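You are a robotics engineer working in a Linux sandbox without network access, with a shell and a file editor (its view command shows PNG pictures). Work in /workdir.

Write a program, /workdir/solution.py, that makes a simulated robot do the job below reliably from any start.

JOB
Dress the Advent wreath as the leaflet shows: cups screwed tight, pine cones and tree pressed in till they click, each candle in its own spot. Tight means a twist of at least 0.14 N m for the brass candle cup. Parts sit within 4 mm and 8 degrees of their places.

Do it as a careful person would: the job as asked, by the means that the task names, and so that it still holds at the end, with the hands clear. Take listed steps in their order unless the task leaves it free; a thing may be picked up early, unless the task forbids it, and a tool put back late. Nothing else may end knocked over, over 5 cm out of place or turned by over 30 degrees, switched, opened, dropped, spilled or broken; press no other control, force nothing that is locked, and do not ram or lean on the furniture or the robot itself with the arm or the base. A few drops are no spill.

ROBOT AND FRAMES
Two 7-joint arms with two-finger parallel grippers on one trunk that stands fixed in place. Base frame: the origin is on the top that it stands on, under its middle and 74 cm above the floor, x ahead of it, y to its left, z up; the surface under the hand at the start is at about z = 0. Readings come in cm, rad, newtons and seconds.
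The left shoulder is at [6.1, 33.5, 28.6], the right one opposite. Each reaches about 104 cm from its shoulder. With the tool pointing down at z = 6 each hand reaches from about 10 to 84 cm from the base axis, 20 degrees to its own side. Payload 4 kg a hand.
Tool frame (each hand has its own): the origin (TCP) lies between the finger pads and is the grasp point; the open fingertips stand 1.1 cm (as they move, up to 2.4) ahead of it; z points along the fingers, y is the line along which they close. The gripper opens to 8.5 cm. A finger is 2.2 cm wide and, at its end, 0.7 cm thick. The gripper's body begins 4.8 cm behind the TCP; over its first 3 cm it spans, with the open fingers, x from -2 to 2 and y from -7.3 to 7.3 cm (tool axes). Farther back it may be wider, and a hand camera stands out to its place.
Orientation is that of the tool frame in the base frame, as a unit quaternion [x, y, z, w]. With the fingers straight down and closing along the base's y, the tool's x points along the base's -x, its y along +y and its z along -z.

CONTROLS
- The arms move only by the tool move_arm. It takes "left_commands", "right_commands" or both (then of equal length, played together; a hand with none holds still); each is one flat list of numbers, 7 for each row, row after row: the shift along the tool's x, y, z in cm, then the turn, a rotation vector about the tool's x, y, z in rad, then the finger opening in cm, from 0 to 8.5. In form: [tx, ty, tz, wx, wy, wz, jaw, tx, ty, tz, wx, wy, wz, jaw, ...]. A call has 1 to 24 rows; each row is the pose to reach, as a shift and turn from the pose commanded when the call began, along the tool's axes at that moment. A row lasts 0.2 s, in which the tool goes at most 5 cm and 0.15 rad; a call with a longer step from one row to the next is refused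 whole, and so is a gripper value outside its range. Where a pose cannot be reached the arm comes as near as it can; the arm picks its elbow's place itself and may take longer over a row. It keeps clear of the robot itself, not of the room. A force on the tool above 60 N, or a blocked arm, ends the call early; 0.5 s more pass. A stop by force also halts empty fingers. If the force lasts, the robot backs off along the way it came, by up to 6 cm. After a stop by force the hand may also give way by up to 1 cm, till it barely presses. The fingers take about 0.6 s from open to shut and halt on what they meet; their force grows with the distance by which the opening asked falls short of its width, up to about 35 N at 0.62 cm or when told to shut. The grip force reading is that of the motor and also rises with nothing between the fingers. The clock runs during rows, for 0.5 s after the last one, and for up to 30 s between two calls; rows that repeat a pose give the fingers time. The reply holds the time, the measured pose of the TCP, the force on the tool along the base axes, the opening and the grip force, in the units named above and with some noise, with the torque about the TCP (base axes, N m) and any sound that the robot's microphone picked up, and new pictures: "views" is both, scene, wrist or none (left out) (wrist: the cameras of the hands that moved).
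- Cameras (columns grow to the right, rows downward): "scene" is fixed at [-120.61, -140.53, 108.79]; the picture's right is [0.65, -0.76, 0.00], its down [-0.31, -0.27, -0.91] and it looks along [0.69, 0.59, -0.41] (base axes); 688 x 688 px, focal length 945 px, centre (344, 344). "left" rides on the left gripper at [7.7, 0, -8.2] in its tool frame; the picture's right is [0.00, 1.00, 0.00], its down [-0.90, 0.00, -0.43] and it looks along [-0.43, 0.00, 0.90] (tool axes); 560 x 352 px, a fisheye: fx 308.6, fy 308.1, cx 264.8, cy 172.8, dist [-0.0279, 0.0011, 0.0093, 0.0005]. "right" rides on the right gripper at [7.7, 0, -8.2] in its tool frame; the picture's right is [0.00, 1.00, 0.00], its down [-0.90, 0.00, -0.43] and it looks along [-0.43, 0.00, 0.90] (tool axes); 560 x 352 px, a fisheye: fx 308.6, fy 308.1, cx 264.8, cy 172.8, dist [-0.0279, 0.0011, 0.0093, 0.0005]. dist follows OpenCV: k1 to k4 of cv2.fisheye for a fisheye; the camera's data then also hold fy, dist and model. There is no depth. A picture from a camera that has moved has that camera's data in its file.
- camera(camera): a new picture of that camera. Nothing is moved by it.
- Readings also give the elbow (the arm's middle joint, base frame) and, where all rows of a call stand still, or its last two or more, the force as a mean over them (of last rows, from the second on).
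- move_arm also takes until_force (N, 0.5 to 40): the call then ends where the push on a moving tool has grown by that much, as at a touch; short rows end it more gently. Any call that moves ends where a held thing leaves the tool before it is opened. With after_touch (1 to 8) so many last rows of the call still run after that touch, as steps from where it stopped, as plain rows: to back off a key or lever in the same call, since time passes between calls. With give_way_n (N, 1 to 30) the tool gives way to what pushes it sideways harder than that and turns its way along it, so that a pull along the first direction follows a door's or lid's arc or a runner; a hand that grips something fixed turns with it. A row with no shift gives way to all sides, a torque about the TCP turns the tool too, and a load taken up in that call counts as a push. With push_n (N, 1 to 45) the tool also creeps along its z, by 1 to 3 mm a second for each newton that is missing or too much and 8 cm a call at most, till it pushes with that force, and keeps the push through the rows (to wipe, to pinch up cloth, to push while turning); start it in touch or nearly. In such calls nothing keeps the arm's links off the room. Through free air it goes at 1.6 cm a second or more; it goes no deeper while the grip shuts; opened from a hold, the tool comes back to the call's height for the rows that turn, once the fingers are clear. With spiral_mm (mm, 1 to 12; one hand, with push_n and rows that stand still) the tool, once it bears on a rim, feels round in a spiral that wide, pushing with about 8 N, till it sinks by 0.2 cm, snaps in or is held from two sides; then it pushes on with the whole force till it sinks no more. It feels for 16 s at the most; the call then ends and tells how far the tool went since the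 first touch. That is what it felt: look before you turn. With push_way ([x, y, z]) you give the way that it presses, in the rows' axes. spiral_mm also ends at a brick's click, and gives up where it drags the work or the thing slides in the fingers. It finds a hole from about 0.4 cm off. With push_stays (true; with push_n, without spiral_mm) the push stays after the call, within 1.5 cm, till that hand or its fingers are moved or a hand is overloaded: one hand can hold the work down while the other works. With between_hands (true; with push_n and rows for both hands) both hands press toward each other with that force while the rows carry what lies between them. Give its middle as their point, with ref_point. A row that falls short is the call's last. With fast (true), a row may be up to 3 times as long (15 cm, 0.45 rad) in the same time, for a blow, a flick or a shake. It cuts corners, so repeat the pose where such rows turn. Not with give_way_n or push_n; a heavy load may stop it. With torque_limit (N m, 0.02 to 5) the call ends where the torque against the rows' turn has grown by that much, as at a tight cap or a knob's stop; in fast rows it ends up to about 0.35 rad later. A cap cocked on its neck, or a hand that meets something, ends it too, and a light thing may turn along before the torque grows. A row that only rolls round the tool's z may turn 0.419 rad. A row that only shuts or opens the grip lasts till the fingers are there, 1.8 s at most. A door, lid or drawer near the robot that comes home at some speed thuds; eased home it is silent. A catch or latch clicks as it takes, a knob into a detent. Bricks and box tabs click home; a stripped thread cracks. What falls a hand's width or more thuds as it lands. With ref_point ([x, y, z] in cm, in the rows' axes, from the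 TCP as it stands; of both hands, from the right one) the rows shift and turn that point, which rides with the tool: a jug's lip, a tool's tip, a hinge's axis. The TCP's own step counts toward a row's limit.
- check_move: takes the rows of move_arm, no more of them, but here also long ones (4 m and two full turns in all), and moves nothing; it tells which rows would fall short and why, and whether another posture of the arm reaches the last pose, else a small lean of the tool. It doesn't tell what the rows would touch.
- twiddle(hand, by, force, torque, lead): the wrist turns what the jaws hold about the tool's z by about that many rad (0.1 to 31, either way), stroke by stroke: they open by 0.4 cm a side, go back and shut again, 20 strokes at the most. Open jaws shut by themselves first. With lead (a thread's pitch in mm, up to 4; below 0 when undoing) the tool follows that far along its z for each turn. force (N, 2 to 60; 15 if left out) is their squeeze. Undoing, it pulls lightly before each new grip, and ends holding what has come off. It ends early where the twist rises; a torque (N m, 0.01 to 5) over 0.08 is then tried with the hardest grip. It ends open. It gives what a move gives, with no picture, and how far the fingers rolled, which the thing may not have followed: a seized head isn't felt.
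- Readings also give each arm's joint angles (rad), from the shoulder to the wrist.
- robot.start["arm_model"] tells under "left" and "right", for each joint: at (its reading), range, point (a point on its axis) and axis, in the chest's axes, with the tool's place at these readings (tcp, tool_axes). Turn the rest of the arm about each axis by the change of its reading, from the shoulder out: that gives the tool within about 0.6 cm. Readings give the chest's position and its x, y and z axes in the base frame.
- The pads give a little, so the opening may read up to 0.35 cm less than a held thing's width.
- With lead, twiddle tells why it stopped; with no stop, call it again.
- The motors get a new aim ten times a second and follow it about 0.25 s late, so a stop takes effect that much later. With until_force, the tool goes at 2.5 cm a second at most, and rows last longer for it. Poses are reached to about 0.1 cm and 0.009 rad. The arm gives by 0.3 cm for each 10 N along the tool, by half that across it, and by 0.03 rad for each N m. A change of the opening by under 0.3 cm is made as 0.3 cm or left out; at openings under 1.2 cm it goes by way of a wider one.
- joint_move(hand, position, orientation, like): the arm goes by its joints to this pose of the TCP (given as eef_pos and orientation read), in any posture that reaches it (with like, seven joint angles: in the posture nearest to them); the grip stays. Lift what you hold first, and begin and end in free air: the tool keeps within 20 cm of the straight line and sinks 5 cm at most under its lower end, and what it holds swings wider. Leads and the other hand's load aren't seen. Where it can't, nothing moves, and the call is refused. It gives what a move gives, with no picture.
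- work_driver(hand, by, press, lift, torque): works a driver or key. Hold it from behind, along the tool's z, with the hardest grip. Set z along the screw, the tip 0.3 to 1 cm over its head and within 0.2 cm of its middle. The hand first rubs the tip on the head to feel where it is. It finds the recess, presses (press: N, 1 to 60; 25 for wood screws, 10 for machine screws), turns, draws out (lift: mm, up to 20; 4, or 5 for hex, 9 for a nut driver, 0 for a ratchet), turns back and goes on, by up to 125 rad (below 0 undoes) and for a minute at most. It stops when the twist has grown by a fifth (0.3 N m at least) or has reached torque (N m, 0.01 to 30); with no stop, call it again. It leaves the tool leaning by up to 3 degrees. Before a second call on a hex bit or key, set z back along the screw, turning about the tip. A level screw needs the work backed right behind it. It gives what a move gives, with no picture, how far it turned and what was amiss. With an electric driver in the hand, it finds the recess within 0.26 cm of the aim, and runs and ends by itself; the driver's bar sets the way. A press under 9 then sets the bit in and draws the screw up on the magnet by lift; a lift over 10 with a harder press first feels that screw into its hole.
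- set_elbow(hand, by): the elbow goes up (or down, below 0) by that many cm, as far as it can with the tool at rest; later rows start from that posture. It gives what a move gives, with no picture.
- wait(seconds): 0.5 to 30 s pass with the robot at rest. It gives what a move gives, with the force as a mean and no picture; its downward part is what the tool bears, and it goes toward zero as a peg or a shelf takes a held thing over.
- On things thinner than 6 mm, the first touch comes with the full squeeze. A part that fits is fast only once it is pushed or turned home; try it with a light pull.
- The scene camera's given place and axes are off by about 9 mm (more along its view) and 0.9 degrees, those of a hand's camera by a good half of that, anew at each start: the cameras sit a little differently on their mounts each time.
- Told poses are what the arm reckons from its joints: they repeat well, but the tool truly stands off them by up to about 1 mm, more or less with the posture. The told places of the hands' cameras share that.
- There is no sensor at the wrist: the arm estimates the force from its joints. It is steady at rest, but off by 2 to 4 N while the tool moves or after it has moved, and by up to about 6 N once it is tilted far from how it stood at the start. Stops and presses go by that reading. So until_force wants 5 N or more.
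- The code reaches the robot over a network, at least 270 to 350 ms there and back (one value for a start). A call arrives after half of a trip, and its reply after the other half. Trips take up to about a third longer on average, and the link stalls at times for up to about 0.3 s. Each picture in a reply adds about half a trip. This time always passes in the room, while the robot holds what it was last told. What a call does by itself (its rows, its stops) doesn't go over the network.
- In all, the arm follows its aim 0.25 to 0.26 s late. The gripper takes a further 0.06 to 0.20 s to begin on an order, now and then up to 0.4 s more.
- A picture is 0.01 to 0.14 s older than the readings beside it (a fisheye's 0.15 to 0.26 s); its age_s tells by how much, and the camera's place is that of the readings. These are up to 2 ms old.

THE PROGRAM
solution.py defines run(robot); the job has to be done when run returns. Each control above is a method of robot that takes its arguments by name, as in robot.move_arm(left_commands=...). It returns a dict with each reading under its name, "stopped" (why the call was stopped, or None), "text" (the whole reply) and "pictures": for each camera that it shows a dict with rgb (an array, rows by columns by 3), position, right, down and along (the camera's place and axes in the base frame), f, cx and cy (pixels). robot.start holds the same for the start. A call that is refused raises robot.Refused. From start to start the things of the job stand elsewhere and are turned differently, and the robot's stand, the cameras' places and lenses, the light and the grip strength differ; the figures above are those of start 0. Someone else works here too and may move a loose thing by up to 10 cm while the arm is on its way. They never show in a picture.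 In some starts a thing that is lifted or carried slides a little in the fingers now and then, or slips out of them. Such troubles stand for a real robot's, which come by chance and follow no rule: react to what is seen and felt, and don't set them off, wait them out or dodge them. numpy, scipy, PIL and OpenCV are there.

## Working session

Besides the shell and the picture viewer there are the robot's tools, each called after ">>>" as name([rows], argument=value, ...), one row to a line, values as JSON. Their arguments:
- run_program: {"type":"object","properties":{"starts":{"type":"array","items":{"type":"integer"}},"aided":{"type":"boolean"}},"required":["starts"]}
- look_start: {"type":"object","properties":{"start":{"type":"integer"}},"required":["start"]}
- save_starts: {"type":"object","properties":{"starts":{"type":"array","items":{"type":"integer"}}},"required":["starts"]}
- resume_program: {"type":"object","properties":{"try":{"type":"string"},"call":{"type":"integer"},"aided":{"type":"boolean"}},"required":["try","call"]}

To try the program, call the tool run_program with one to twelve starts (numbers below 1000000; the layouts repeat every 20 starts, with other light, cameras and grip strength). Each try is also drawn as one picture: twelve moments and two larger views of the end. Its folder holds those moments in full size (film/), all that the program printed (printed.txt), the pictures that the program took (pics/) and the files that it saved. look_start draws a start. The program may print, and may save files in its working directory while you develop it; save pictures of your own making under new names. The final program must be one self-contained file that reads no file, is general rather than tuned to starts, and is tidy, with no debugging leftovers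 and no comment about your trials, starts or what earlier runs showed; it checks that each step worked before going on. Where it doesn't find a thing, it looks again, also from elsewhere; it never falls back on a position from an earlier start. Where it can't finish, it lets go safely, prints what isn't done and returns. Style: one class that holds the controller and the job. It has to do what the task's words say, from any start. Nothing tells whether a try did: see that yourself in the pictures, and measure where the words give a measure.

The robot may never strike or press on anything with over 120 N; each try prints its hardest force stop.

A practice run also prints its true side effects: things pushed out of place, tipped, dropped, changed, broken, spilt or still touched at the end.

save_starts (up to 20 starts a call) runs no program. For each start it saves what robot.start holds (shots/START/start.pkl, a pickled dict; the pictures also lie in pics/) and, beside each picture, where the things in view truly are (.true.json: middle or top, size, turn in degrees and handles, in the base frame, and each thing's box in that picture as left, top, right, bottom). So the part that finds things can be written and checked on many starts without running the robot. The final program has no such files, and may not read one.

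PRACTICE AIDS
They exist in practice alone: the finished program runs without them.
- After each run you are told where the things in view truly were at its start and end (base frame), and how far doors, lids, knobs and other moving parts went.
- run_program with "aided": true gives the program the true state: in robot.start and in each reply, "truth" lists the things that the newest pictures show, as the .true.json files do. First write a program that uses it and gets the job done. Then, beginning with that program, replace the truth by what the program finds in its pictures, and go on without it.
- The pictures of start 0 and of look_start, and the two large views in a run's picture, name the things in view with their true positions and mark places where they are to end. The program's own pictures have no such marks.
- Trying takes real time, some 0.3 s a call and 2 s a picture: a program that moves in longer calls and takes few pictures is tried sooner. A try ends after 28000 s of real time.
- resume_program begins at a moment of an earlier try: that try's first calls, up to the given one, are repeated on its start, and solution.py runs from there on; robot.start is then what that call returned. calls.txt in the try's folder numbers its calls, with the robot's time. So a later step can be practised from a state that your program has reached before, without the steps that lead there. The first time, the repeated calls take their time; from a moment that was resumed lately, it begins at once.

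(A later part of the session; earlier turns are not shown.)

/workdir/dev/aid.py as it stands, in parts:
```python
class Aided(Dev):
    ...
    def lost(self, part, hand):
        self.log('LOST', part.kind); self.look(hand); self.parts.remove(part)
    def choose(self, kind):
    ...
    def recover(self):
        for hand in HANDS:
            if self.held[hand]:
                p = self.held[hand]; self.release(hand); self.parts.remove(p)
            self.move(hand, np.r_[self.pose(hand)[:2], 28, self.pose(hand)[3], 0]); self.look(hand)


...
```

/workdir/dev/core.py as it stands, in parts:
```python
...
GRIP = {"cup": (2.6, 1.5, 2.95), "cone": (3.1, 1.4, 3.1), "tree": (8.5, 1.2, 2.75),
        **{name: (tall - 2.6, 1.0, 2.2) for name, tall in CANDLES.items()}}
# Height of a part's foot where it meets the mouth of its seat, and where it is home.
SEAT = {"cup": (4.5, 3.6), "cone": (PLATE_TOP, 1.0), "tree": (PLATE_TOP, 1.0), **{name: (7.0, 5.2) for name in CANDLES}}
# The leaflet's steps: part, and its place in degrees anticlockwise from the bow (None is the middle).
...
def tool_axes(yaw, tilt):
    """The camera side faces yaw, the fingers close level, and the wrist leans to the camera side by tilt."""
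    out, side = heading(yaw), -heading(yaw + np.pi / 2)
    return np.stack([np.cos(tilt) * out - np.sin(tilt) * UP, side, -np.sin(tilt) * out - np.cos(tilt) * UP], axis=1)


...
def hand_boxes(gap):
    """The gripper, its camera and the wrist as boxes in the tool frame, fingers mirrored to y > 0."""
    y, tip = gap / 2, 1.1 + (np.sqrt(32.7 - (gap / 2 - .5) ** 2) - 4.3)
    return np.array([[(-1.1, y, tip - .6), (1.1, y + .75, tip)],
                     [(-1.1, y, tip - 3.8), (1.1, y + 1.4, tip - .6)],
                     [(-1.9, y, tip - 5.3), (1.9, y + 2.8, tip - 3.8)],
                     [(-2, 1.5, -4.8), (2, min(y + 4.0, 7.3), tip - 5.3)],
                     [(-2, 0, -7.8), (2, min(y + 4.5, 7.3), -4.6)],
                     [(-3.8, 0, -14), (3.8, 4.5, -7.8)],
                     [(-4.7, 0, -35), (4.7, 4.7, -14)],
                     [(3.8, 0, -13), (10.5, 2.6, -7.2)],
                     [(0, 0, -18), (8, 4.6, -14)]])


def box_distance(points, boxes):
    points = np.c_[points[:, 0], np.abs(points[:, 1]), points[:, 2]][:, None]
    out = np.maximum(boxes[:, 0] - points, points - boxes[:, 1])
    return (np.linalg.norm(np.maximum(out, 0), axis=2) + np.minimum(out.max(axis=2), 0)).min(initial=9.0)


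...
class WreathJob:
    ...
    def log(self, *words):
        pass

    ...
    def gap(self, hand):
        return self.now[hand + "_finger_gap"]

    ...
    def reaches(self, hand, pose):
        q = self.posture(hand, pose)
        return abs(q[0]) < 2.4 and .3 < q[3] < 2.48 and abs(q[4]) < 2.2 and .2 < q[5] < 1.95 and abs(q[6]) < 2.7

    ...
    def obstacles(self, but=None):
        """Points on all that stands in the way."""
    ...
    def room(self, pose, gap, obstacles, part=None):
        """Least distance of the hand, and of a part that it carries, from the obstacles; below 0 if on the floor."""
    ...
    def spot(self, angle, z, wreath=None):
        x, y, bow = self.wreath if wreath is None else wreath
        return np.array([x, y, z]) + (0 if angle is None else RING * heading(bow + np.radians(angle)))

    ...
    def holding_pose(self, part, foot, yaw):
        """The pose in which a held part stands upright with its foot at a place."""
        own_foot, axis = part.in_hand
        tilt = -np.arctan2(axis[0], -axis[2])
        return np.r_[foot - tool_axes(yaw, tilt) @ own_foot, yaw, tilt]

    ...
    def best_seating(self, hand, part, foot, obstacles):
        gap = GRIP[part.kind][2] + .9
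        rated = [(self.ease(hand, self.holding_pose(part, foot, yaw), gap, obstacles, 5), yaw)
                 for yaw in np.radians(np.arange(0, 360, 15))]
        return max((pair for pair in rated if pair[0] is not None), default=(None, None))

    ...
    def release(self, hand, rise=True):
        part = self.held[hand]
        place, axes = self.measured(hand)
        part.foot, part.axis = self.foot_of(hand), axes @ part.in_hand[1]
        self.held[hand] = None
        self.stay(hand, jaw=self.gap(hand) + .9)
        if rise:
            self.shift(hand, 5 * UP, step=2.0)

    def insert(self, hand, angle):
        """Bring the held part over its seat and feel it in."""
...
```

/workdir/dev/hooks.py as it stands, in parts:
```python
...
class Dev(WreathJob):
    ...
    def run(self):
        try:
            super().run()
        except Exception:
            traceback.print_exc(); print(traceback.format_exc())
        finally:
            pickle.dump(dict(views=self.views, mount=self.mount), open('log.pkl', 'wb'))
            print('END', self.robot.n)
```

>>> run_program(starts=[0], aided=true)

```text
start 0: the program ran to its end; ended at 101 s after 51 calls; force stops 0; side effects: wreath cup2 is still touched; picture: runs/007_start0/film.png
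truly, at the start (base frame, cm): fir wreath middle [33.2, 7.0, 2.6], turned -92.0 degrees; cream advent candle middle [24.9, 29.8, 6.2], turned -83.0 degrees; green advent candle middle [23.9, 37.3, 5.5], turned -83.0 degrees; pink advent candle middle [32.8, 30.9, 4.7], turned -83.0 degrees; red advent candle middle [31.8, 38.3, 4.0], turned -83.0 degrees; brass candle cup middle [20.7, -20.2, 3.5], turned -80.0 degrees; brass candle cup middle [22.0, -27.6, 3.5], turned -80.0 degrees; brass candle cup middle [28.6, -18.8, 3.5], turned -80.0 degrees; brass candle cup middle [29.9, -26.2, 3.5], turned -80.0 degrees; pine cone middle [37.0, -17.4, 3.2], turned -80.0 degrees; pine cone middle [38.3, -24.7, 3.2], turned -80.0 degrees; pine cone middle [39.6, -32.1, 3.2], turned -80.0 degrees; pine cone middle [31.2, -33.6, 3.2], turned -80.0 degrees; white wooden tree middle [40.7, 35.9, 5.9], turned -83.0 degrees; wreath leaflet middle [61.5, 34.5, 13.3], turned -90.0 degrees; second wreath parts board middle [31.5, -26.9, 1.3], turned -80.0 degrees
truly, at the end (base frame, cm): fir wreath middle [33.2, 7.0, 2.6], turned -92.0 degrees; cream advent candle middle [24.9, 29.8, 6.2], turned -83.0 degrees; green advent candle middle [23.9, 37.3, 5.5], turned -83.0 degrees; pink advent candle middle [32.8, 30.9, 4.7], turned -83.0 degrees; red advent candle middle [31.8, 38.3, 4.0], turned -83.0 degrees; brass candle cup middle [20.7, -20.2, 3.5], turned -80.0 degrees; brass candle cup middle [22.0, -27.6, 3.5], turned -80.0 degrees; brass candle cup middle [28.6, -18.9, 6.0], turned -80.0 degrees; brass candle cup middle [29.9, -26.2, 3.5], turned -80.0 degrees; pine cone middle [37.0, -17.4, 3.2], turned -80.0 degrees; pine cone middle [38.3, -24.7, 3.2], turned -80.0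 degrees; pine cone middle [39.6, -32.1, 3.2], turned -80.0 degrees; pine cone middle [31.2, -33.6, 3.2], turned -80.0 degrees; white wooden tree middle [40.7, 35.9, 5.9], turned -83.0 degrees; second wreath parts board middle [31.5, -26.9, 1.3], turned -80.0 degrees; first wreath parts board middle [33.2, 39.5, 0.9], turned -83.0 degrees
solution.py:349: RuntimeWarning: invalid value encountered in divide
  found.append(dark @ np.argwhere(inside)[:, ::-1] / dark.sum())
[20 43] calibrate left 20 [ 0.35 -0.19 -0.62 -0.    0.01  0.   33.74  6.95 -3.18] rms 0.17
[22 50] travel left [29.   33.   30.    0.   -0.35] height 30.0 score 1.8
[37 75] calibrate right 15 [-0.05 -0.17  0.5  -0.01  0.    0.   33.74  6.97 -3.16] rms 0.12
[37 75] plan cup [ 28.6 -18.8   1.8] [0. 0. 1.] (np.float64(2.8084648658219207), 'right', array([ 28.6 , -18.8 ,   5.9 ,   1.05,   0.  ]))
[39 85] travel right [ 28.6  -18.8   12.9    1.05   0.  ] height 24.0 score 1.8
[48 98] gripped 2.93 (array([-0.02, -0.  ,  4.12]), array([ 0.,  0., -1.]))
[49 98]    view 18 pick:492 true-in-hand err [ 0.   -0.07 -0.  ] tilt 0 vs 0 gap 2.93 
[51 100]    view 19 pick:495 true-in-hand err [-0.03 -0.06 -0.01] tilt 0 vs 0 gap 2.93 
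Traceback (most recent call last):
  File "solution.py", line 672, in run
    super().run()
    ~~~~~~~~~~~^^
  File "solution.py", line 614, in run
    self.install(kind, angle)
    ~~~~~~~~~~~~^^^^^^^^^^^^^
  File "solution.py", line 567, in install
    self.insert(hand, angle)
    ~~~~~~~~~~~^^^^^^^^^^^^^
  File "solution.py", line 521, in insert
    _, yaw = self.best_seating(hand, part, self.spot(angle, home), self.obstacles())
                                                                   ~~~~~~~~~~~~~~^^
  File "solution.py", line 219, in obstacles
    if part is not but and part not in self.held.values()]
                           ^^^^^^^^^^^^^^^^^^^^^^^^^^^^^^
ValueError: The truth value of an array with more than one element is ambiguous. Use a.any() or a.all()
Traceback (most recent call last):
  File "solution.py", line 672, in run
    super().run()
    ~~~~~~~~~~~^^
  File "solution.py", line 614, in run
    self.install(kind, angle)
    ~~~~~~~~~~~~^^^^^^^^^^^^^
  File "solution.py", line 567, in install
    self.insert(hand, angle)
    ~~~~~~~~~~~^^^^^^^^^^^^^
  File "solution.py", line 521, in insert
    _, yaw = self.best_seating(hand, part, self.spot(angle, home), self.obstacles())
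                                                                   ~~~~~~~~~~~~~~^^
  File "solution.py", line 219, in obstacles
    if part is not but and part not in self.held.values()]
                           ^^^^^^^^^^^^^^^^^^^^^^^^^^^^^^
ValueError: The truth value of an array with more than one element is ambiguous. Use a.any() or a.all()

END 51
```

```bash
cd /workdir; d=$(ls -d runs/* | tail -1); grep -v "view \|travel" $d/printed.txt | cut -c1-170 | head -60; grep BIG $d/printed.txt | head
```

```text
solution.py:349: RuntimeWarning: invalid value encountered in divide
  found.append(dark @ np.argwhere(inside)[:, ::-1] / dark.sum())
[20 43] calibrate left 20 [ 0.35 -0.19 -0.62 -0.    0.01  0.   33.74  6.95 -3.18] rms 0.17
[37 75] calibrate right 15 [-0.05 -0.17  0.5  -0.01  0.    0.   33.74  6.97 -3.16] rms 0.12
[37 75] plan cup [ 28.6 -18.8   1.8] [0. 0. 1.] (np.float64(2.8084648658219207), 'right', array([ 28.6 , -18.8 ,   5.9 ,   1.05,   0.  ]))
[48 98] gripped 2.93 (array([-0.02, -0.  ,  4.12]), array([ 0.,  0., -1.]))
Traceback (most recent call last):
  File "solution.py", line 672, in run
    super().run()
    ~~~~~~~~~~~^^
  File "solution.py", line 614, in run
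    self.install(kind, angle)
    ~~~~~~~~~~~~^^^^^^^^^^^^^
  File "solution.py", line 567, in install
    self.insert(hand, angle)
    ~~~~~~~~~~~^^^^^^^^^^^^^
  File "solution.py", line 521, in insert
    _, yaw = self.best_seating(hand, part, self.spot(angle, home), self.obstacles())
                                                                   ~~~~~~~~~~~~~~^^
  File "solution.py", line 219, in obstacles
    if part is not but and part not in self.held.values()]
                           ^^^^^^^^^^^^^^^^^^^^^^^^^^^^^^
ValueError: The truth value of an array with more than one element is ambiguous. Use a.any() or a.all()
Traceback (most recent call last):
  File "solution.py", line 672, in run
    super().run()
    ~~~~~~~~~~~^^
  File "solution.py", line 614, in run
    self.install(kind, angle)
    ~~~~~~~~~~~~^^^^^^^^^^^^^
  File "solution.py", line 567, in install
    self.insert(hand, angle)
    ~~~~~~~~~~~^^^^^^^^^^^^^
  File "solution.py", line 521, in insert
    _, yaw = self.best_seating(hand, part, self.spot(angle, home), self.obstacles())
                                                                   ~~~~~~~~~~~~~~^^
  File "solution.py", line 219, in obstacles
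    if part is not but and part not in self.held.values()]
                           ^^^^^^^^^^^^^^^^^^^^^^^^^^^^^^
ValueError: The truth value of an array with more than one element is ambiguous. Use a.any() or a.all()

END 51
```

```bash
cd /workdir && python3 - <<'E'
s=open('dev/core.py').read()
s=s.replace("if part is not but and part not in self.held.values()]","if all(part is not other for other in (but, *self.held.values()))]")
s=s.replace("            found.append(dark @ np.argwhere(inside)[:, ::-1] / dark.sum())","            if dark.sum() > .6 * area:\n                found.append(dark @ np.argwhere(inside)[:, ::-1] / dark.sum())")
open('dev/core.py','w').write(s)
s=open('dev/aid.py').read()
s=s.replace("self.parts.remove(part)","self.parts = [q for q in self.parts if q is not part]").replace("self.parts.remove(p)","self.parts = [q for q in self.parts if q is not p]")
open('dev/aid.py','w').write(s)
s=open('dev/hooks.py').read()
s=s.replace("traceback.print_exc(); ","").replace("print('END', self.robot.n)","print('END', self.robot.n)\n            print('.' * 2500)")
open('dev/hooks.py','w').write(s)
E
sed -i "/print('\.' \* 2500)/d" dev/hooks.py; ./mk hooks aid
```

```text
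(no output)
```

>>> run_program(starts=[0], aided=true)

```text
start 0: the program ran to its end; ended at 928 s after 337 calls; force stops 0; side effects: none; picture: runs/008_start0/film.png
truly, at the start (base frame, cm): fir wreath middle [33.2, 7.0, 2.6], turned -92.0 degrees; cream advent candle middle [24.9, 29.8, 6.2], turned -83.0 degrees; green advent candle middle [23.9, 37.3, 5.5], turned -83.0 degrees; pink advent candle middle [32.8, 30.9, 4.7], turned -83.0 degrees; red advent candle middle [31.8, 38.3, 4.0], turned -83.0 degrees; brass candle cup middle [20.7, -20.2, 3.5], turned -80.0 degrees; brass candle cup middle [22.0, -27.6, 3.5], turned -80.0 degrees; brass candle cup middle [28.6, -18.8, 3.5], turned -80.0 degrees; brass candle cup middle [29.9, -26.2, 3.5], turned -80.0 degrees; pine cone middle [37.0, -17.4, 3.2], turned -80.0 degrees; pine cone middle [38.3, -24.7, 3.2], turned -80.0 degrees; pine cone middle [39.6, -32.1, 3.2], turned -80.0 degrees; pine cone middle [31.2, -33.6, 3.2], turned -80.0 degrees; white wooden tree middle [40.7, 35.9, 5.9], turned -83.0 degrees; wreath leaflet middle [61.5, 34.5, 13.3], turned -90.0 degrees; second wreath parts board middle [31.5, -26.9, 1.3], turned -80.0 degrees
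truly, at the end (base frame, cm): fir wreath middle [33.3, 7.0, 2.6], turned -91.0 degrees; cream advent candle middle [38.7, 1.8, 11.0], turned -112.0 degrees; green advent candle middle [39.0, 12.0, 10.3], turned -173.0 degrees; pink advent candle middle [28.8, 12.2, 9.5], turned -127.0 degrees; red advent candle middle [28.5, 2.0, 8.8], turned 173.0 degrees; brass candle cup middle [38.7, 1.8, 5.3], turned -47.0 degrees; brass candle cup middle [39.0, 12.0, 5.3], turned -34.0 degrees; brass candle cup middle [28.5, 2.1, 5.3], turned -78.0 degrees; brass candle cup middle [28.8, 12.2, 5.3], turned -34.0 degrees; pine cone middle [33.6, -0.2, 3.8], turned -174.0 degrees; pine cone middle [40.9, 6.8, 3.8], turned -25.0 degrees; pine cone middle [33.9, 14.2, 3.8], turned -63.0 degrees; pine cone middle [31.2, -33.6, 3.2], turned -80.0 degrees; white wooden tree middle [33.8, 7.0, 6.5], turned -127.0 degrees; first wreath parts board middle [33.2, 39.5, 0.9], turned -83.0 degrees; second wreath parts board middle [31.5, -26.9, 1.3], turned -80.0 degrees
.16 
[278 832]    view 86 pick:496 true-in-hand err [-0.13 -0.01 -0.1 ] tilt 0 vs 0 gap 2.16 
[278 832] travel left [28.82 12.16 20.44  5.5   0.  ] height 20.44 score 1.8
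[280 837]    view 87 insert:526 true-in-hand err [ 0.02 -0.01 -0.06] tilt 0 vs 0 gap 2.16 
[280 837] wreath 1 [33.69  7.05 -3.16] true [33.8   6.99 -3.16]
[283 841]    view 88 insert:531 true-in-hand err [0.02 0.   0.01] tilt 0 vs 0 gap 2.16 
[284 846] touch [28.79 12.2   5.01] [28.71 12.24  7.  ] [1.9, -0.9, 1.3] 
[285 848] press 8 {} [28.77 12.21  5.01] [2.3, 0.5, 8.5]  None
[288 851] plan green [23.9  37.3   0.25] [0. 0. 1.] (np.float64(2.0488542902682414), 'left', array([24.03, 37.52,  9.12,  1.05,  0.26]))
[288 851] travel left [24.03 37.52 16.12  1.05  0.26] height 17.45 score 1.8
[295 864] gripped 2.16 (array([2.05, 0.  , 8.59]), array([-0.26, -0.  , -0.97]))
[296 864]    view 92 pick:493 true-in-hand err [0.   0.02 0.  ] tilt 0 vs 0 gap 2.16 
[298 866]    view 93 pick:496 true-in-hand err [-0.01  0.01  0.04] tilt 0 vs 0 gap 2.16 
[298 866] travel left [39.11 11.91 21.83  5.76  0.26] height 23.83 score 1.8
[300 871]    view 94 insert:526 true-in-hand err [-0.02 -0.02  0.03] tilt 0 vs 0 gap 2.16 
[300 871] wreath 0 [33.8   6.99 -3.16] true [33.8   6.99 -3.16]
[305 876]    view 95 insert:531 true-in-hand err [-0.01 -0.03  0.06] tilt 0 vs 0 gap 2.16 
[306 881] touch [38.99 11.98  5.09] [38.99 11.98  7.  ] [0.4, -0.9, 4.7] 
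[307 883] press 8 {} [38.99 11.97  5.09] [-0.1, -0.7, 7.0]  None
[310 886] plan cream [24.9 29.8  0.2] [0. 0. 1.] (np.float64(2.4628635337094065), 'left', array([25.03, 29.77, 10.59,  6.02,  0.13]))
[310 886] travel left [25.03 29.77 17.59  6.02  0.13] height 18.92 score 1.8
[319 899] gripped 2.21 (array([ 1.3, -0. , 10.3]), array([-0.13,  0.  , -0.99]))
[320 899]    view 99 pick:493 true-in-hand err [ 0.   -0.01 -0.  ] tilt 0 vs 0 gap 2.21 
[322 901]    view 100 pick:496 true-in-hand err [0.02 0.02 0.05] tilt 0 vs 0 gap 2.21 
[322 901] travel left [38.85  1.73 23.38  5.5   0.13] height 25.38 score 1.8
[324 905]    view 101 insert:526 true-in-hand err [-0.05 -0.03 -0.07] tilt 0 vs 0 gap 2.21 
[324 905] wreath 1 [33.74  7.1  -3.16] true [33.8   6.99 -3.16]
[329 910]    view 102 insert:531 true-in-hand err [-0.01  0.    0.02] tilt 0 vs 0 gap 2.21 
[330 915] touch [38.7   1.82  5.01] [38.72  1.89  7.  ] [-1.8, -2.0, 3.0] 
[331 917] press 8 {} [38.73  1.81  5.  ] [-2.7, -1.3, 8.3]  None
[334 920] travel left [29.   33.   30.    0.   -0.35] height 30.0 score 1.8
END 337
```

```bash
cd /workdir; d=$(ls -d runs/* | tail -1); grep -v "view \|travel\|plan\|gripped" $d/printed.txt | cut -c1-150 | head -70; grep BIG $d/printed.txt | head
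```

```text
[20 43] calibrate left 25 [ 0.2  -0.23 -0.62 -0.    0.01  0.01 33.74  6.98 -3.18] rms 0.14
[37 76] calibrate right 25 [-0.1  -0.18  0.51 -0.01  0.    0.   33.75  6.99 -3.16] rms 0.25
[51 102] wreath 3 [33.71  6.98 -3.16] true [33.7   6.98 -3.18]
[54 107] touch [28.52  1.99  3.88] [28.51  1.99  4.5 ] [0.8, 0.0, 0.8] 
[55 170] twiddle 16.41 None [28.55  1.95  7.68] 
   STOP 56 twiddle the twist at the wrist rose to the torque asked for
[56 196] twiddle 18.9 the twist at the wrist rose to the torque asked for [28.54  1.94  7.65] 
[75 230] wreath 2 [33.79  6.93 -3.18] true [33.8   6.99 -3.16]
[79 236] touch [38.8  1.6  4.5] [38.7   1.66  4.5 ] [0.5, 0.2, 1.1] 
   STOP 80 move_arm stopped in row 2 (left hand): it sank and bears again, or is held from two sides; the commanded pose is now the measured one
[80 241] press 10 {'spiral_mm': 4} [38.71  1.81  3.91] [0.3, -1.5, 1.4]  stopped in row 2 (left hand): it sank and bears again, or is held from two si
[81 304] twiddle 16.23 None [38.71  1.78  7.87] 
   STOP 82 twiddle the twist at the wrist rose to the torque asked for
[82 330] twiddle 18.73 the twist at the wrist rose to the torque asked for [38.69  1.79  7.89] 
[103 367] wreath 4 [33.8   6.97 -3.16] true [33.8   6.99 -3.16]
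[109 376] touch [28.8  12.25  3.88] [28.78 12.13  4.5 ] [1.7, 0.3, 0.4] 
[110 439] twiddle 16.06 None [28.73 12.2   7.82] 
   STOP 111 twiddle the twist at the wrist rose to the torque asked for
[111 466] twiddle 18.55 the twist at the wrist rose to the torque asked for [28.8  12.17  7.82] 
[127 488] wreath 3 [33.79  6.93 -3.16] true [33.8   6.99 -3.16]
[130 494] touch [38.96 11.96  3.89] [38.96 11.94  4.5 ] [-0.7, -1.0, 0.1] 
[138 566] twiddle 15.71 None [38.93 11.97  7.78] 
   STOP 139 twiddle the twist at the wrist rose to the torque asked for
[139 592] twiddle 18.2 the twist at the wrist rose to the torque asked for [38.95 11.88  7.76] 
[154 615] wreath 5 [33.77  6.99 -3.17] true [33.8   6.99 -3.16]
[160 625] touch [33.8   6.88  1.11] [33.77  6.99  2.4 ] [0.1, -0.3, 1.2] 
   HEARD 161 snap
[161 627] press 25 {} [33.85  6.84  0.95] [-5.0, 4.2, 25.6] snap None
[179 662] wreath 4 [33.69  7.01 -3.16] true [33.8   6.99 -3.16]
[185 670] touch [33.56 -0.2   2.21] [33.59 -0.19  2.4 ] [1.3, -1.1, 1.4] 
   STOP 186 move_arm stopped in row 2 (right hand): it sank and bears again, or is held from two sides; the commanded pose is now the measured one
   HEARD 186 snap
[186 674] press 10 {'spiral_mm': 4} [33.52 -0.24  0.97] [1.4, -0.2, 0.2] snap stopped in row 2 (right hand): it sank and bears again, or is held from 
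[187 676] press 25 {} [33.56 -0.19  0.62] [-2.2, -4.9, 21.9] snap None
[201 699] wreath 1 [33.74  6.91 -3.16] true [33.8   6.99 -3.16]
[207 709] touch [40.96  6.8   1.1 ] [40.94  6.79  2.4 ] [1.4, -0.6, 1.3] 
   HEARD 208 snap
[208 711] press 25 {} [40.93  6.84  0.61] [-3.3, -6.9, 21.5] snap None
trouble: the cone cannot be grasped where it is
trouble: the cone cannot be grasped where it is
[236 763] wreath 1 [33.83  6.99 -3.16] true [33.8   6.99 -3.16]
[239 770] touch [33.95 14.18  1.11] [33.97 14.19  2.4 ] [0.1, -3.1, 1.7] 
   HEARD 240 snap
[240 772] press 25 {} [34.01 14.26  0.88] [-3.5, -8.7, 23.2] snap None
[255 798] wreath 0 [33.8   6.99 -3.16] true [33.8   6.99 -3.16]
[260 807] touch [28.55  2.04  5.08] [28.61  2.    7.  ] [0.1, 0.1, 1.6] 
[261 809] press 8 {} [28.55  2.04  5.08] [-1.8, 2.6, 9.5]  None
[280 837] wreath 1 [33.69  7.05 -3.16] true [33.8   6.99 -3.16]
[284 846] touch [28.79 12.2   5.01] [28.71 12.24  7.  ] [1.9, -0.9, 1.3] 
[285 848] press 8 {} [28.77 12.21  5.01] [2.3, 0.5, 8.5]  None
[300 871] wreath 0 [33.8   6.99 -3.16] true [33.8   6.99 -3.16]
[306 881] touch [38.99 11.98  5.09] [38.99 11.98  7.  ] [0.4, -0.9, 4.7] 
[307 883] press 8 {} [38.99 11.97  5.09] [-0.1, -0.7, 7.0]  None
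[324 905] wreath 1 [33.74  7.1  -3.16] true [33.8   6.99 -3.16]
[330 915] touch [38.7   1.82  5.01] [38.72  1.89  7.  ] [-1.8, -2.0, 3.0] 
[331 917] press 8 {} [38.73  1.81  5.  ] [-2.7, -1.3, 8.3]  None
END 337
```

```bash
cd /workdir
cat > dev/off.py <<'E'
import sys,pickle,types,importlib,glob
sys.path.insert(0,'/workdir/dev')
import numpy as np,cv2
import core as S
from types import SimpleNamespace as NS
np.set_printoptions(precision=2,suppress=True,linewidth=200)
KIND = {'brass candle cup': 'cup', 'pine cone': 'cone', 'white wooden tree': 'tree', **{c + ' advent candle': c for c in S.CANDLES}}
def load(run):
    run=glob.glob(f'/workdir/runs/{run}*')[0] if not run.startswith('/') else run
    L=pickle.load(open(run+'/log.pkl','rb'))
    st=int(run.split('start')[-1].split('_')[0])
    J=S.WreathJob(NS(start=pickle.load(open(f'/workdir/shots/{st%20}/start.pkl','rb')),Refused=Exception))
    J.mount=L['mount']; V=[]
    for i,d in enumerate(L['views']):
        v=NS(**d); v.rgb=cv2.imdecode(d['rgb'],1); v.index=i; V.append(v)
    return J,V
def state(J,v):
    J.wreath=v.wreath; J.parts=[NS(**p) for p in v.parts]
def mont(ims,out='/workdir/pics/m.png',cols=3,f=1.0,flip=False,labels=None):
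    ims=[cv2.resize(np.ascontiguousarray(i[::-1,::-1] if flip else i),None,fx=f,fy=f,interpolation=cv2.INTER_CUBIC if f>=1 else cv2.INTER_AREA) for i in ims]
    for i,l in zip(ims,labels or []): cv2.putText(i,str(l),(3,14),0,.5,(255,255,0),1)
    while len(ims)%cols: ims.append(ims[0]*0)
    cv2.imwrite(out,np.vstack([np.hstack(ims[i:i+cols]) for i in range(0,len(ims),cols)])[...,::-1])
E
python3 - <<'E'
s=open('/workdir/dev/core.py').read()
s=s.replace("""    return np.array([[(-1.1, y, tip - .6), (1.1, y + .75, tip)],
                     [(-1.1, y, tip - 3.8), (1.1, y + 1.4, tip - .6)],""","""    return np.array([[(-1.1, y, tip - 3.8), (1.1, y + .75, tip)],
                     [(-.8, y, tip - 3.8), (.8, y + 1.4, tip - .6)],""").replace("(7.0, 5.2)","(7.0, 5.0)").replace("gap = GRIP[part.kind][2] + .9","gap = GRIP[part.kind][2] + .6").replace("self.gap(hand) + .9","self.gap(hand) + .7")
open('/workdir/dev/core.py','w').write(s)
E
grep "plan cone\|travel.*score" runs/008*/printed.txt | sed -n '22,40p' | cut -c1-160; python3 - <<'E'
import sys;sys.path.insert(0,'/workdir/dev')
from off import *
J,V=load('008'); state(J,V[76])
print([(p.kind,p.seat) for p in J.parts])
part=NS(kind='cone',in_hand=(np.array([0,0,4.5]),np.array([0,0,-1.])))
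ob=J.obstacles()
for ang in (0,):
  for yaw in range(0,360,15):
    p=J.holding_pose(part,J.spot(ang,1.0),np.radians(yaw)); ax=S.tool_axes(*p[3:]); loc=(ob-p[:3])@ax
    print(yaw,J.reaches('right',p),[round(J.room(p+(0,0,u,0,0),3.7,ob),2) for u in (0,1.6,5)],np.array([S.box_distance(loc,b[None]) for b in S.hand_boxes(3.7)]))
E
```

```text
[199 695] travel right [40.76  7.04 12.9   2.36  0.13] height 14.9 score 1.8
[211 714] plan cone [ 39.6 -32.1   0.4] [0. 0. 1.] None
[215 723] plan cone [ 39.6 -32.1   0.4] [0. 0. 1.] None
[219 730] plan cone [ 39.6 -32.1   0.4] [0. 0. 1.] (np.float64(0.5914353159485781), 'right', array([ 39.96, -32.1 ,   4.85,   0.  ,   0.26]))
[221 737] travel left [29.   33.   30.    0.   -0.35] height 30.0 score 1.8
[224 745] travel right [ 39.96 -32.1   11.85   0.     0.26] height 28.03 score 1.8
[234 758] travel right [34.21 14.2  12.83  0.26  0.26] height 18.83 score 1.8
[243 775] travel right [ 29.   -33.    30.     0.    -0.35] height 30.0 score 1.8
[244 780] travel left [31.8  38.3  13.15  0.79  0.  ] height 30.0 score 1.8
[253 792] travel left [28.64  2.01 18.89  5.24  0.01] height 18.89 score 1.8
[266 817] travel left [32.8 30.9 14.6  0.   0. ] height 24.09 score 1.8
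[278 832] travel left [28.82 12.16 20.44  5.5   0.  ] height 20.44 score 1.8
[288 851] travel left [24.03 37.52 16.12  1.05  0.26] height 17.45 score 1.8
[298 866] travel left [39.11 11.91 21.83  5.76  0.26] height 23.83 score 1.8
[310 886] travel left [25.03 29.77 17.59  6.02  0.13] height 18.92 score 1.8
[322 901] travel left [38.85  1.73 23.38  5.5   0.13] height 25.38 score 1.8
[334 920] travel left [29.   33.   30.    0.   -0.35] height 30.0 score 1.8
[('cream', None), ('green', None), ('pink', None), ('red', None), ('cup', ('cup', 135)), ('cup', ('cup', 225)), ('cup', ('cup', 45)), ('cup', ('cup', 315)), ('cone', ('cone', 90)), ('cone', ('cone', 180)), ('cone', ('cone', 270)), ('cone', None), ('tree', ('tree', None))]
0 True [np.float64(-0.06), np.float64(0.55), np.float64(1.63)] [ 0.55  0.12 -0.06  1.44  3.1   3.49  7.86  0.7   7.5 ]
15 True [np.float64(-0.06), np.float64(0.55), np.float64(1.76)] [ 0.74  0.09 -0.06  1.44  3.1   3.23  7.78  0.7   7.5 ]
30 True [np.float64(-0.06), np.float64(0.55), np.float64(1.73)] [ 0.69  0.09 -0.06  1.44  2.81  2.58  7.62  1.22  7.5 ]
45 True [np.float64(-0.06), np.float64(0.41), np.float64(1.62)] [ 0.52  0.22 -0.06  1.44  1.7   1.78  7.51  2.5   7.51]
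60 True [np.float64(0.09), np.float64(0.09), np.float64(1.8)] [0.12 0.09 0.12 0.1  0.36 2.11 7.64 3.52 7.66]
75 True [np.float64(-0.38), np.float64(-0.06), np.float64(1.75)] [ 0.05 -0.38  0.42 -0.27 -0.23  2.67  7.8   4.54  7.82]
90 True [np.float64(-0.42), np.float64(-0.06), np.float64(1.87)] [ 0.23 -0.42  0.59 -0.11 -0.09  2.85  7.86  5.61  7.89]
105 True [np.float64(-0.38), np.float64(-0.06), np.float64(1.71)] [ 0.15 -0.38  0.36 -0.35 -0.17  2.61  7.78  5.7   8.05]
120 True [np.float64(-0.06), np.float64(-0.02), np.float64(1.72)] [ 0.04 -0.02 -0.06  0.33  0.58  2.    7.62  5.71  8.46]
135 True [np.float64(-0.06), np.float64(0.46), np.float64(1.62)] [ 0.46  0.21 -0.06  1.44  1.88  1.86  7.51  5.91  9.  ]
150 True [np.float64(-0.06), np.float64(0.55), np.float64(1.74)] [ 0.71  0.06 -0.06  1.44  2.94  2.7   7.64  6.32  9.  ]
165 True [np.float64(-0.06), np.float64(0.54), np.float64(1.73)] [ 0.67  0.04 -0.06  1.44  3.1   3.3   7.8   6.89  9.  ]
180 True [np.float64(-0.06), np.float64(0.55), np.float64(1.63)] [ 0.55  0.12 -0.06  1.44  3.1   3.49  7.86  7.3   9.  ]
195 True [np.float64(-0.06), np.float64(0.55), np.float64(1.76)] [ 0.74  0.09 -0.06  1.44  3.1   3.23  7.78  6.78  9.  ]
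210 True [np.float64(-0.06), np.float64(0.55), np.float64(1.73)] [ 0.69  0.09 -0.06  1.44  2.81  2.58  7.62  6.23  9.  ]
225 False [np.float64(-0.06), np.float64(0.41), np.float64(1.62)] [ 0.52  0.22 -0.06  1.44  1.7   1.78  7.51  5.85  8.96]
240 False [np.float64(0.09), np.float64(0.09), np.float64(1.8)] [0.12 0.09 0.12 0.1  0.36 2.11 7.64 5.7  8.38]
255 False [np.float64(-0.38), np.float64(-0.06), np.float64(1.75)] [ 0.05 -0.38  0.42 -0.27 -0.23  2.67  7.8   5.7   8.01]
270 True [np.float64(-0.42), np.float64(-0.06), np.float64(1.87)] [ 0.23 -0.42  0.59 -0.11 -0.09  2.85  7.86  5.44  7.89]
285 True [np.float64(-0.38), np.float64(-0.06), np.float64(1.71)] [ 0.15 -0.38  0.36 -0.35 -0.17  2.61  7.78  4.38  7.81]
300 True [np.float64(-0.06), np.float64(-0.02), np.float64(1.72)] [ 0.04 -0.02 -0.06  0.33  0.58  2.    7.62  3.38  7.63]
315 True [np.float64(-0.06), np.float64(0.46), np.float64(1.62)] [ 0.46  0.21 -0.06  1.44  1.88  1.86  7.51  2.35  7.51]
330 True [np.float64(-0.06), np.float64(0.55), np.float64(1.74)] [ 0.71  0.06 -0.06  1.44  2.94  2.7   7.64  1.04  7.5 ]
345 True [np.float64(-0.06), np.float64(0.54), np.float64(1.73)] [ 0.67  0.04 -0.06  1.44  3.1   3.3   7.8   0.7   7.5 ]
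```

```bash
cd /workdir && ls -la . dev runs && cat mk
```

```text
.:
total 76
drwxr-xr-x  8 agent agent  4096 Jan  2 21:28 .
drwxr-xr-x 22 root  root   4096 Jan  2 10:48 ..
drwxr-xr-x  2 agent agent  4096 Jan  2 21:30 __pycache__
drwxr-xr-x  2 agent agent  4096 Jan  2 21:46 dev
-rwxr-xr-x  1 agent agent   142 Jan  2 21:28 mk
drwxr-xr-x  2 agent agent  4096 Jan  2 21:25 pics
drwxr-xr-x  9 agent agent  4096 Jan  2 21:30 runs
drwxr-xr-x 22 agent agent  4096 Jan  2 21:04 shots
-rw-r--r--  1 agent agent 36451 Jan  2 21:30 solution.py
drwxr-xr-x  3 agent agent  4096 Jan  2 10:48 start0

dev:
total 72
drwxr-xr-x 2 agent agent  4096 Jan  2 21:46 .
drwxr-xr-x 8 agent agent  4096 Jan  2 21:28 ..
-rw-r--r-- 1 agent agent  3277 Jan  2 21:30 aid.py
-rw-r--r-- 1 agent agent  3584 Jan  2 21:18 base0.py
-rw-r--r-- 1 agent agent 30547 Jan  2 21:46 core.py
-rw-r--r-- 1 agent agent  1411 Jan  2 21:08 geo.py
-rw-r--r-- 1 agent agent  2626 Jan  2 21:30 hooks.py
-rw-r--r-- 1 agent agent   652 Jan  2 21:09 kin.py
-rw-r--r-- 1 agent agent   561 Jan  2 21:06 mont.py
-rw-r--r-- 1 agent agent  1343 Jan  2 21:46 off.py
-rw-r--r-- 1 agent agent   262 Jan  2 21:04 truth.py

runs:
total 36
drwxr-xr-x 9 agent agent 4096 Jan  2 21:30 .
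drwxr-xr-x 8 agent agent 4096 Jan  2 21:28 ..
drwxr-xr-x 3 agent agent 4096 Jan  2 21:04 002_start1
drwxr-xr-x 4 agent agent 4096 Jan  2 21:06 003_start0
drwxr-xr-x 4 agent agent 4096 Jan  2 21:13 004_start0
drwxr-xr-x 4 agent agent 4096 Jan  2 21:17 005_start0
drwxr-xr-x 4 agent agent 4096 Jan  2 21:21 006_start0
drwxr-xr-x 4 agent agent 4096 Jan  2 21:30 007_start0
drwxr-xr-x 4 agent agent 4096 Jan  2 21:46 008_start0
#!/bin/bash
cd /workdir; cat dev/core.py > solution.py
for f in "$@"; do cat dev/$f.py >> solution.py; done
python3 -m py_compile solution.py
```

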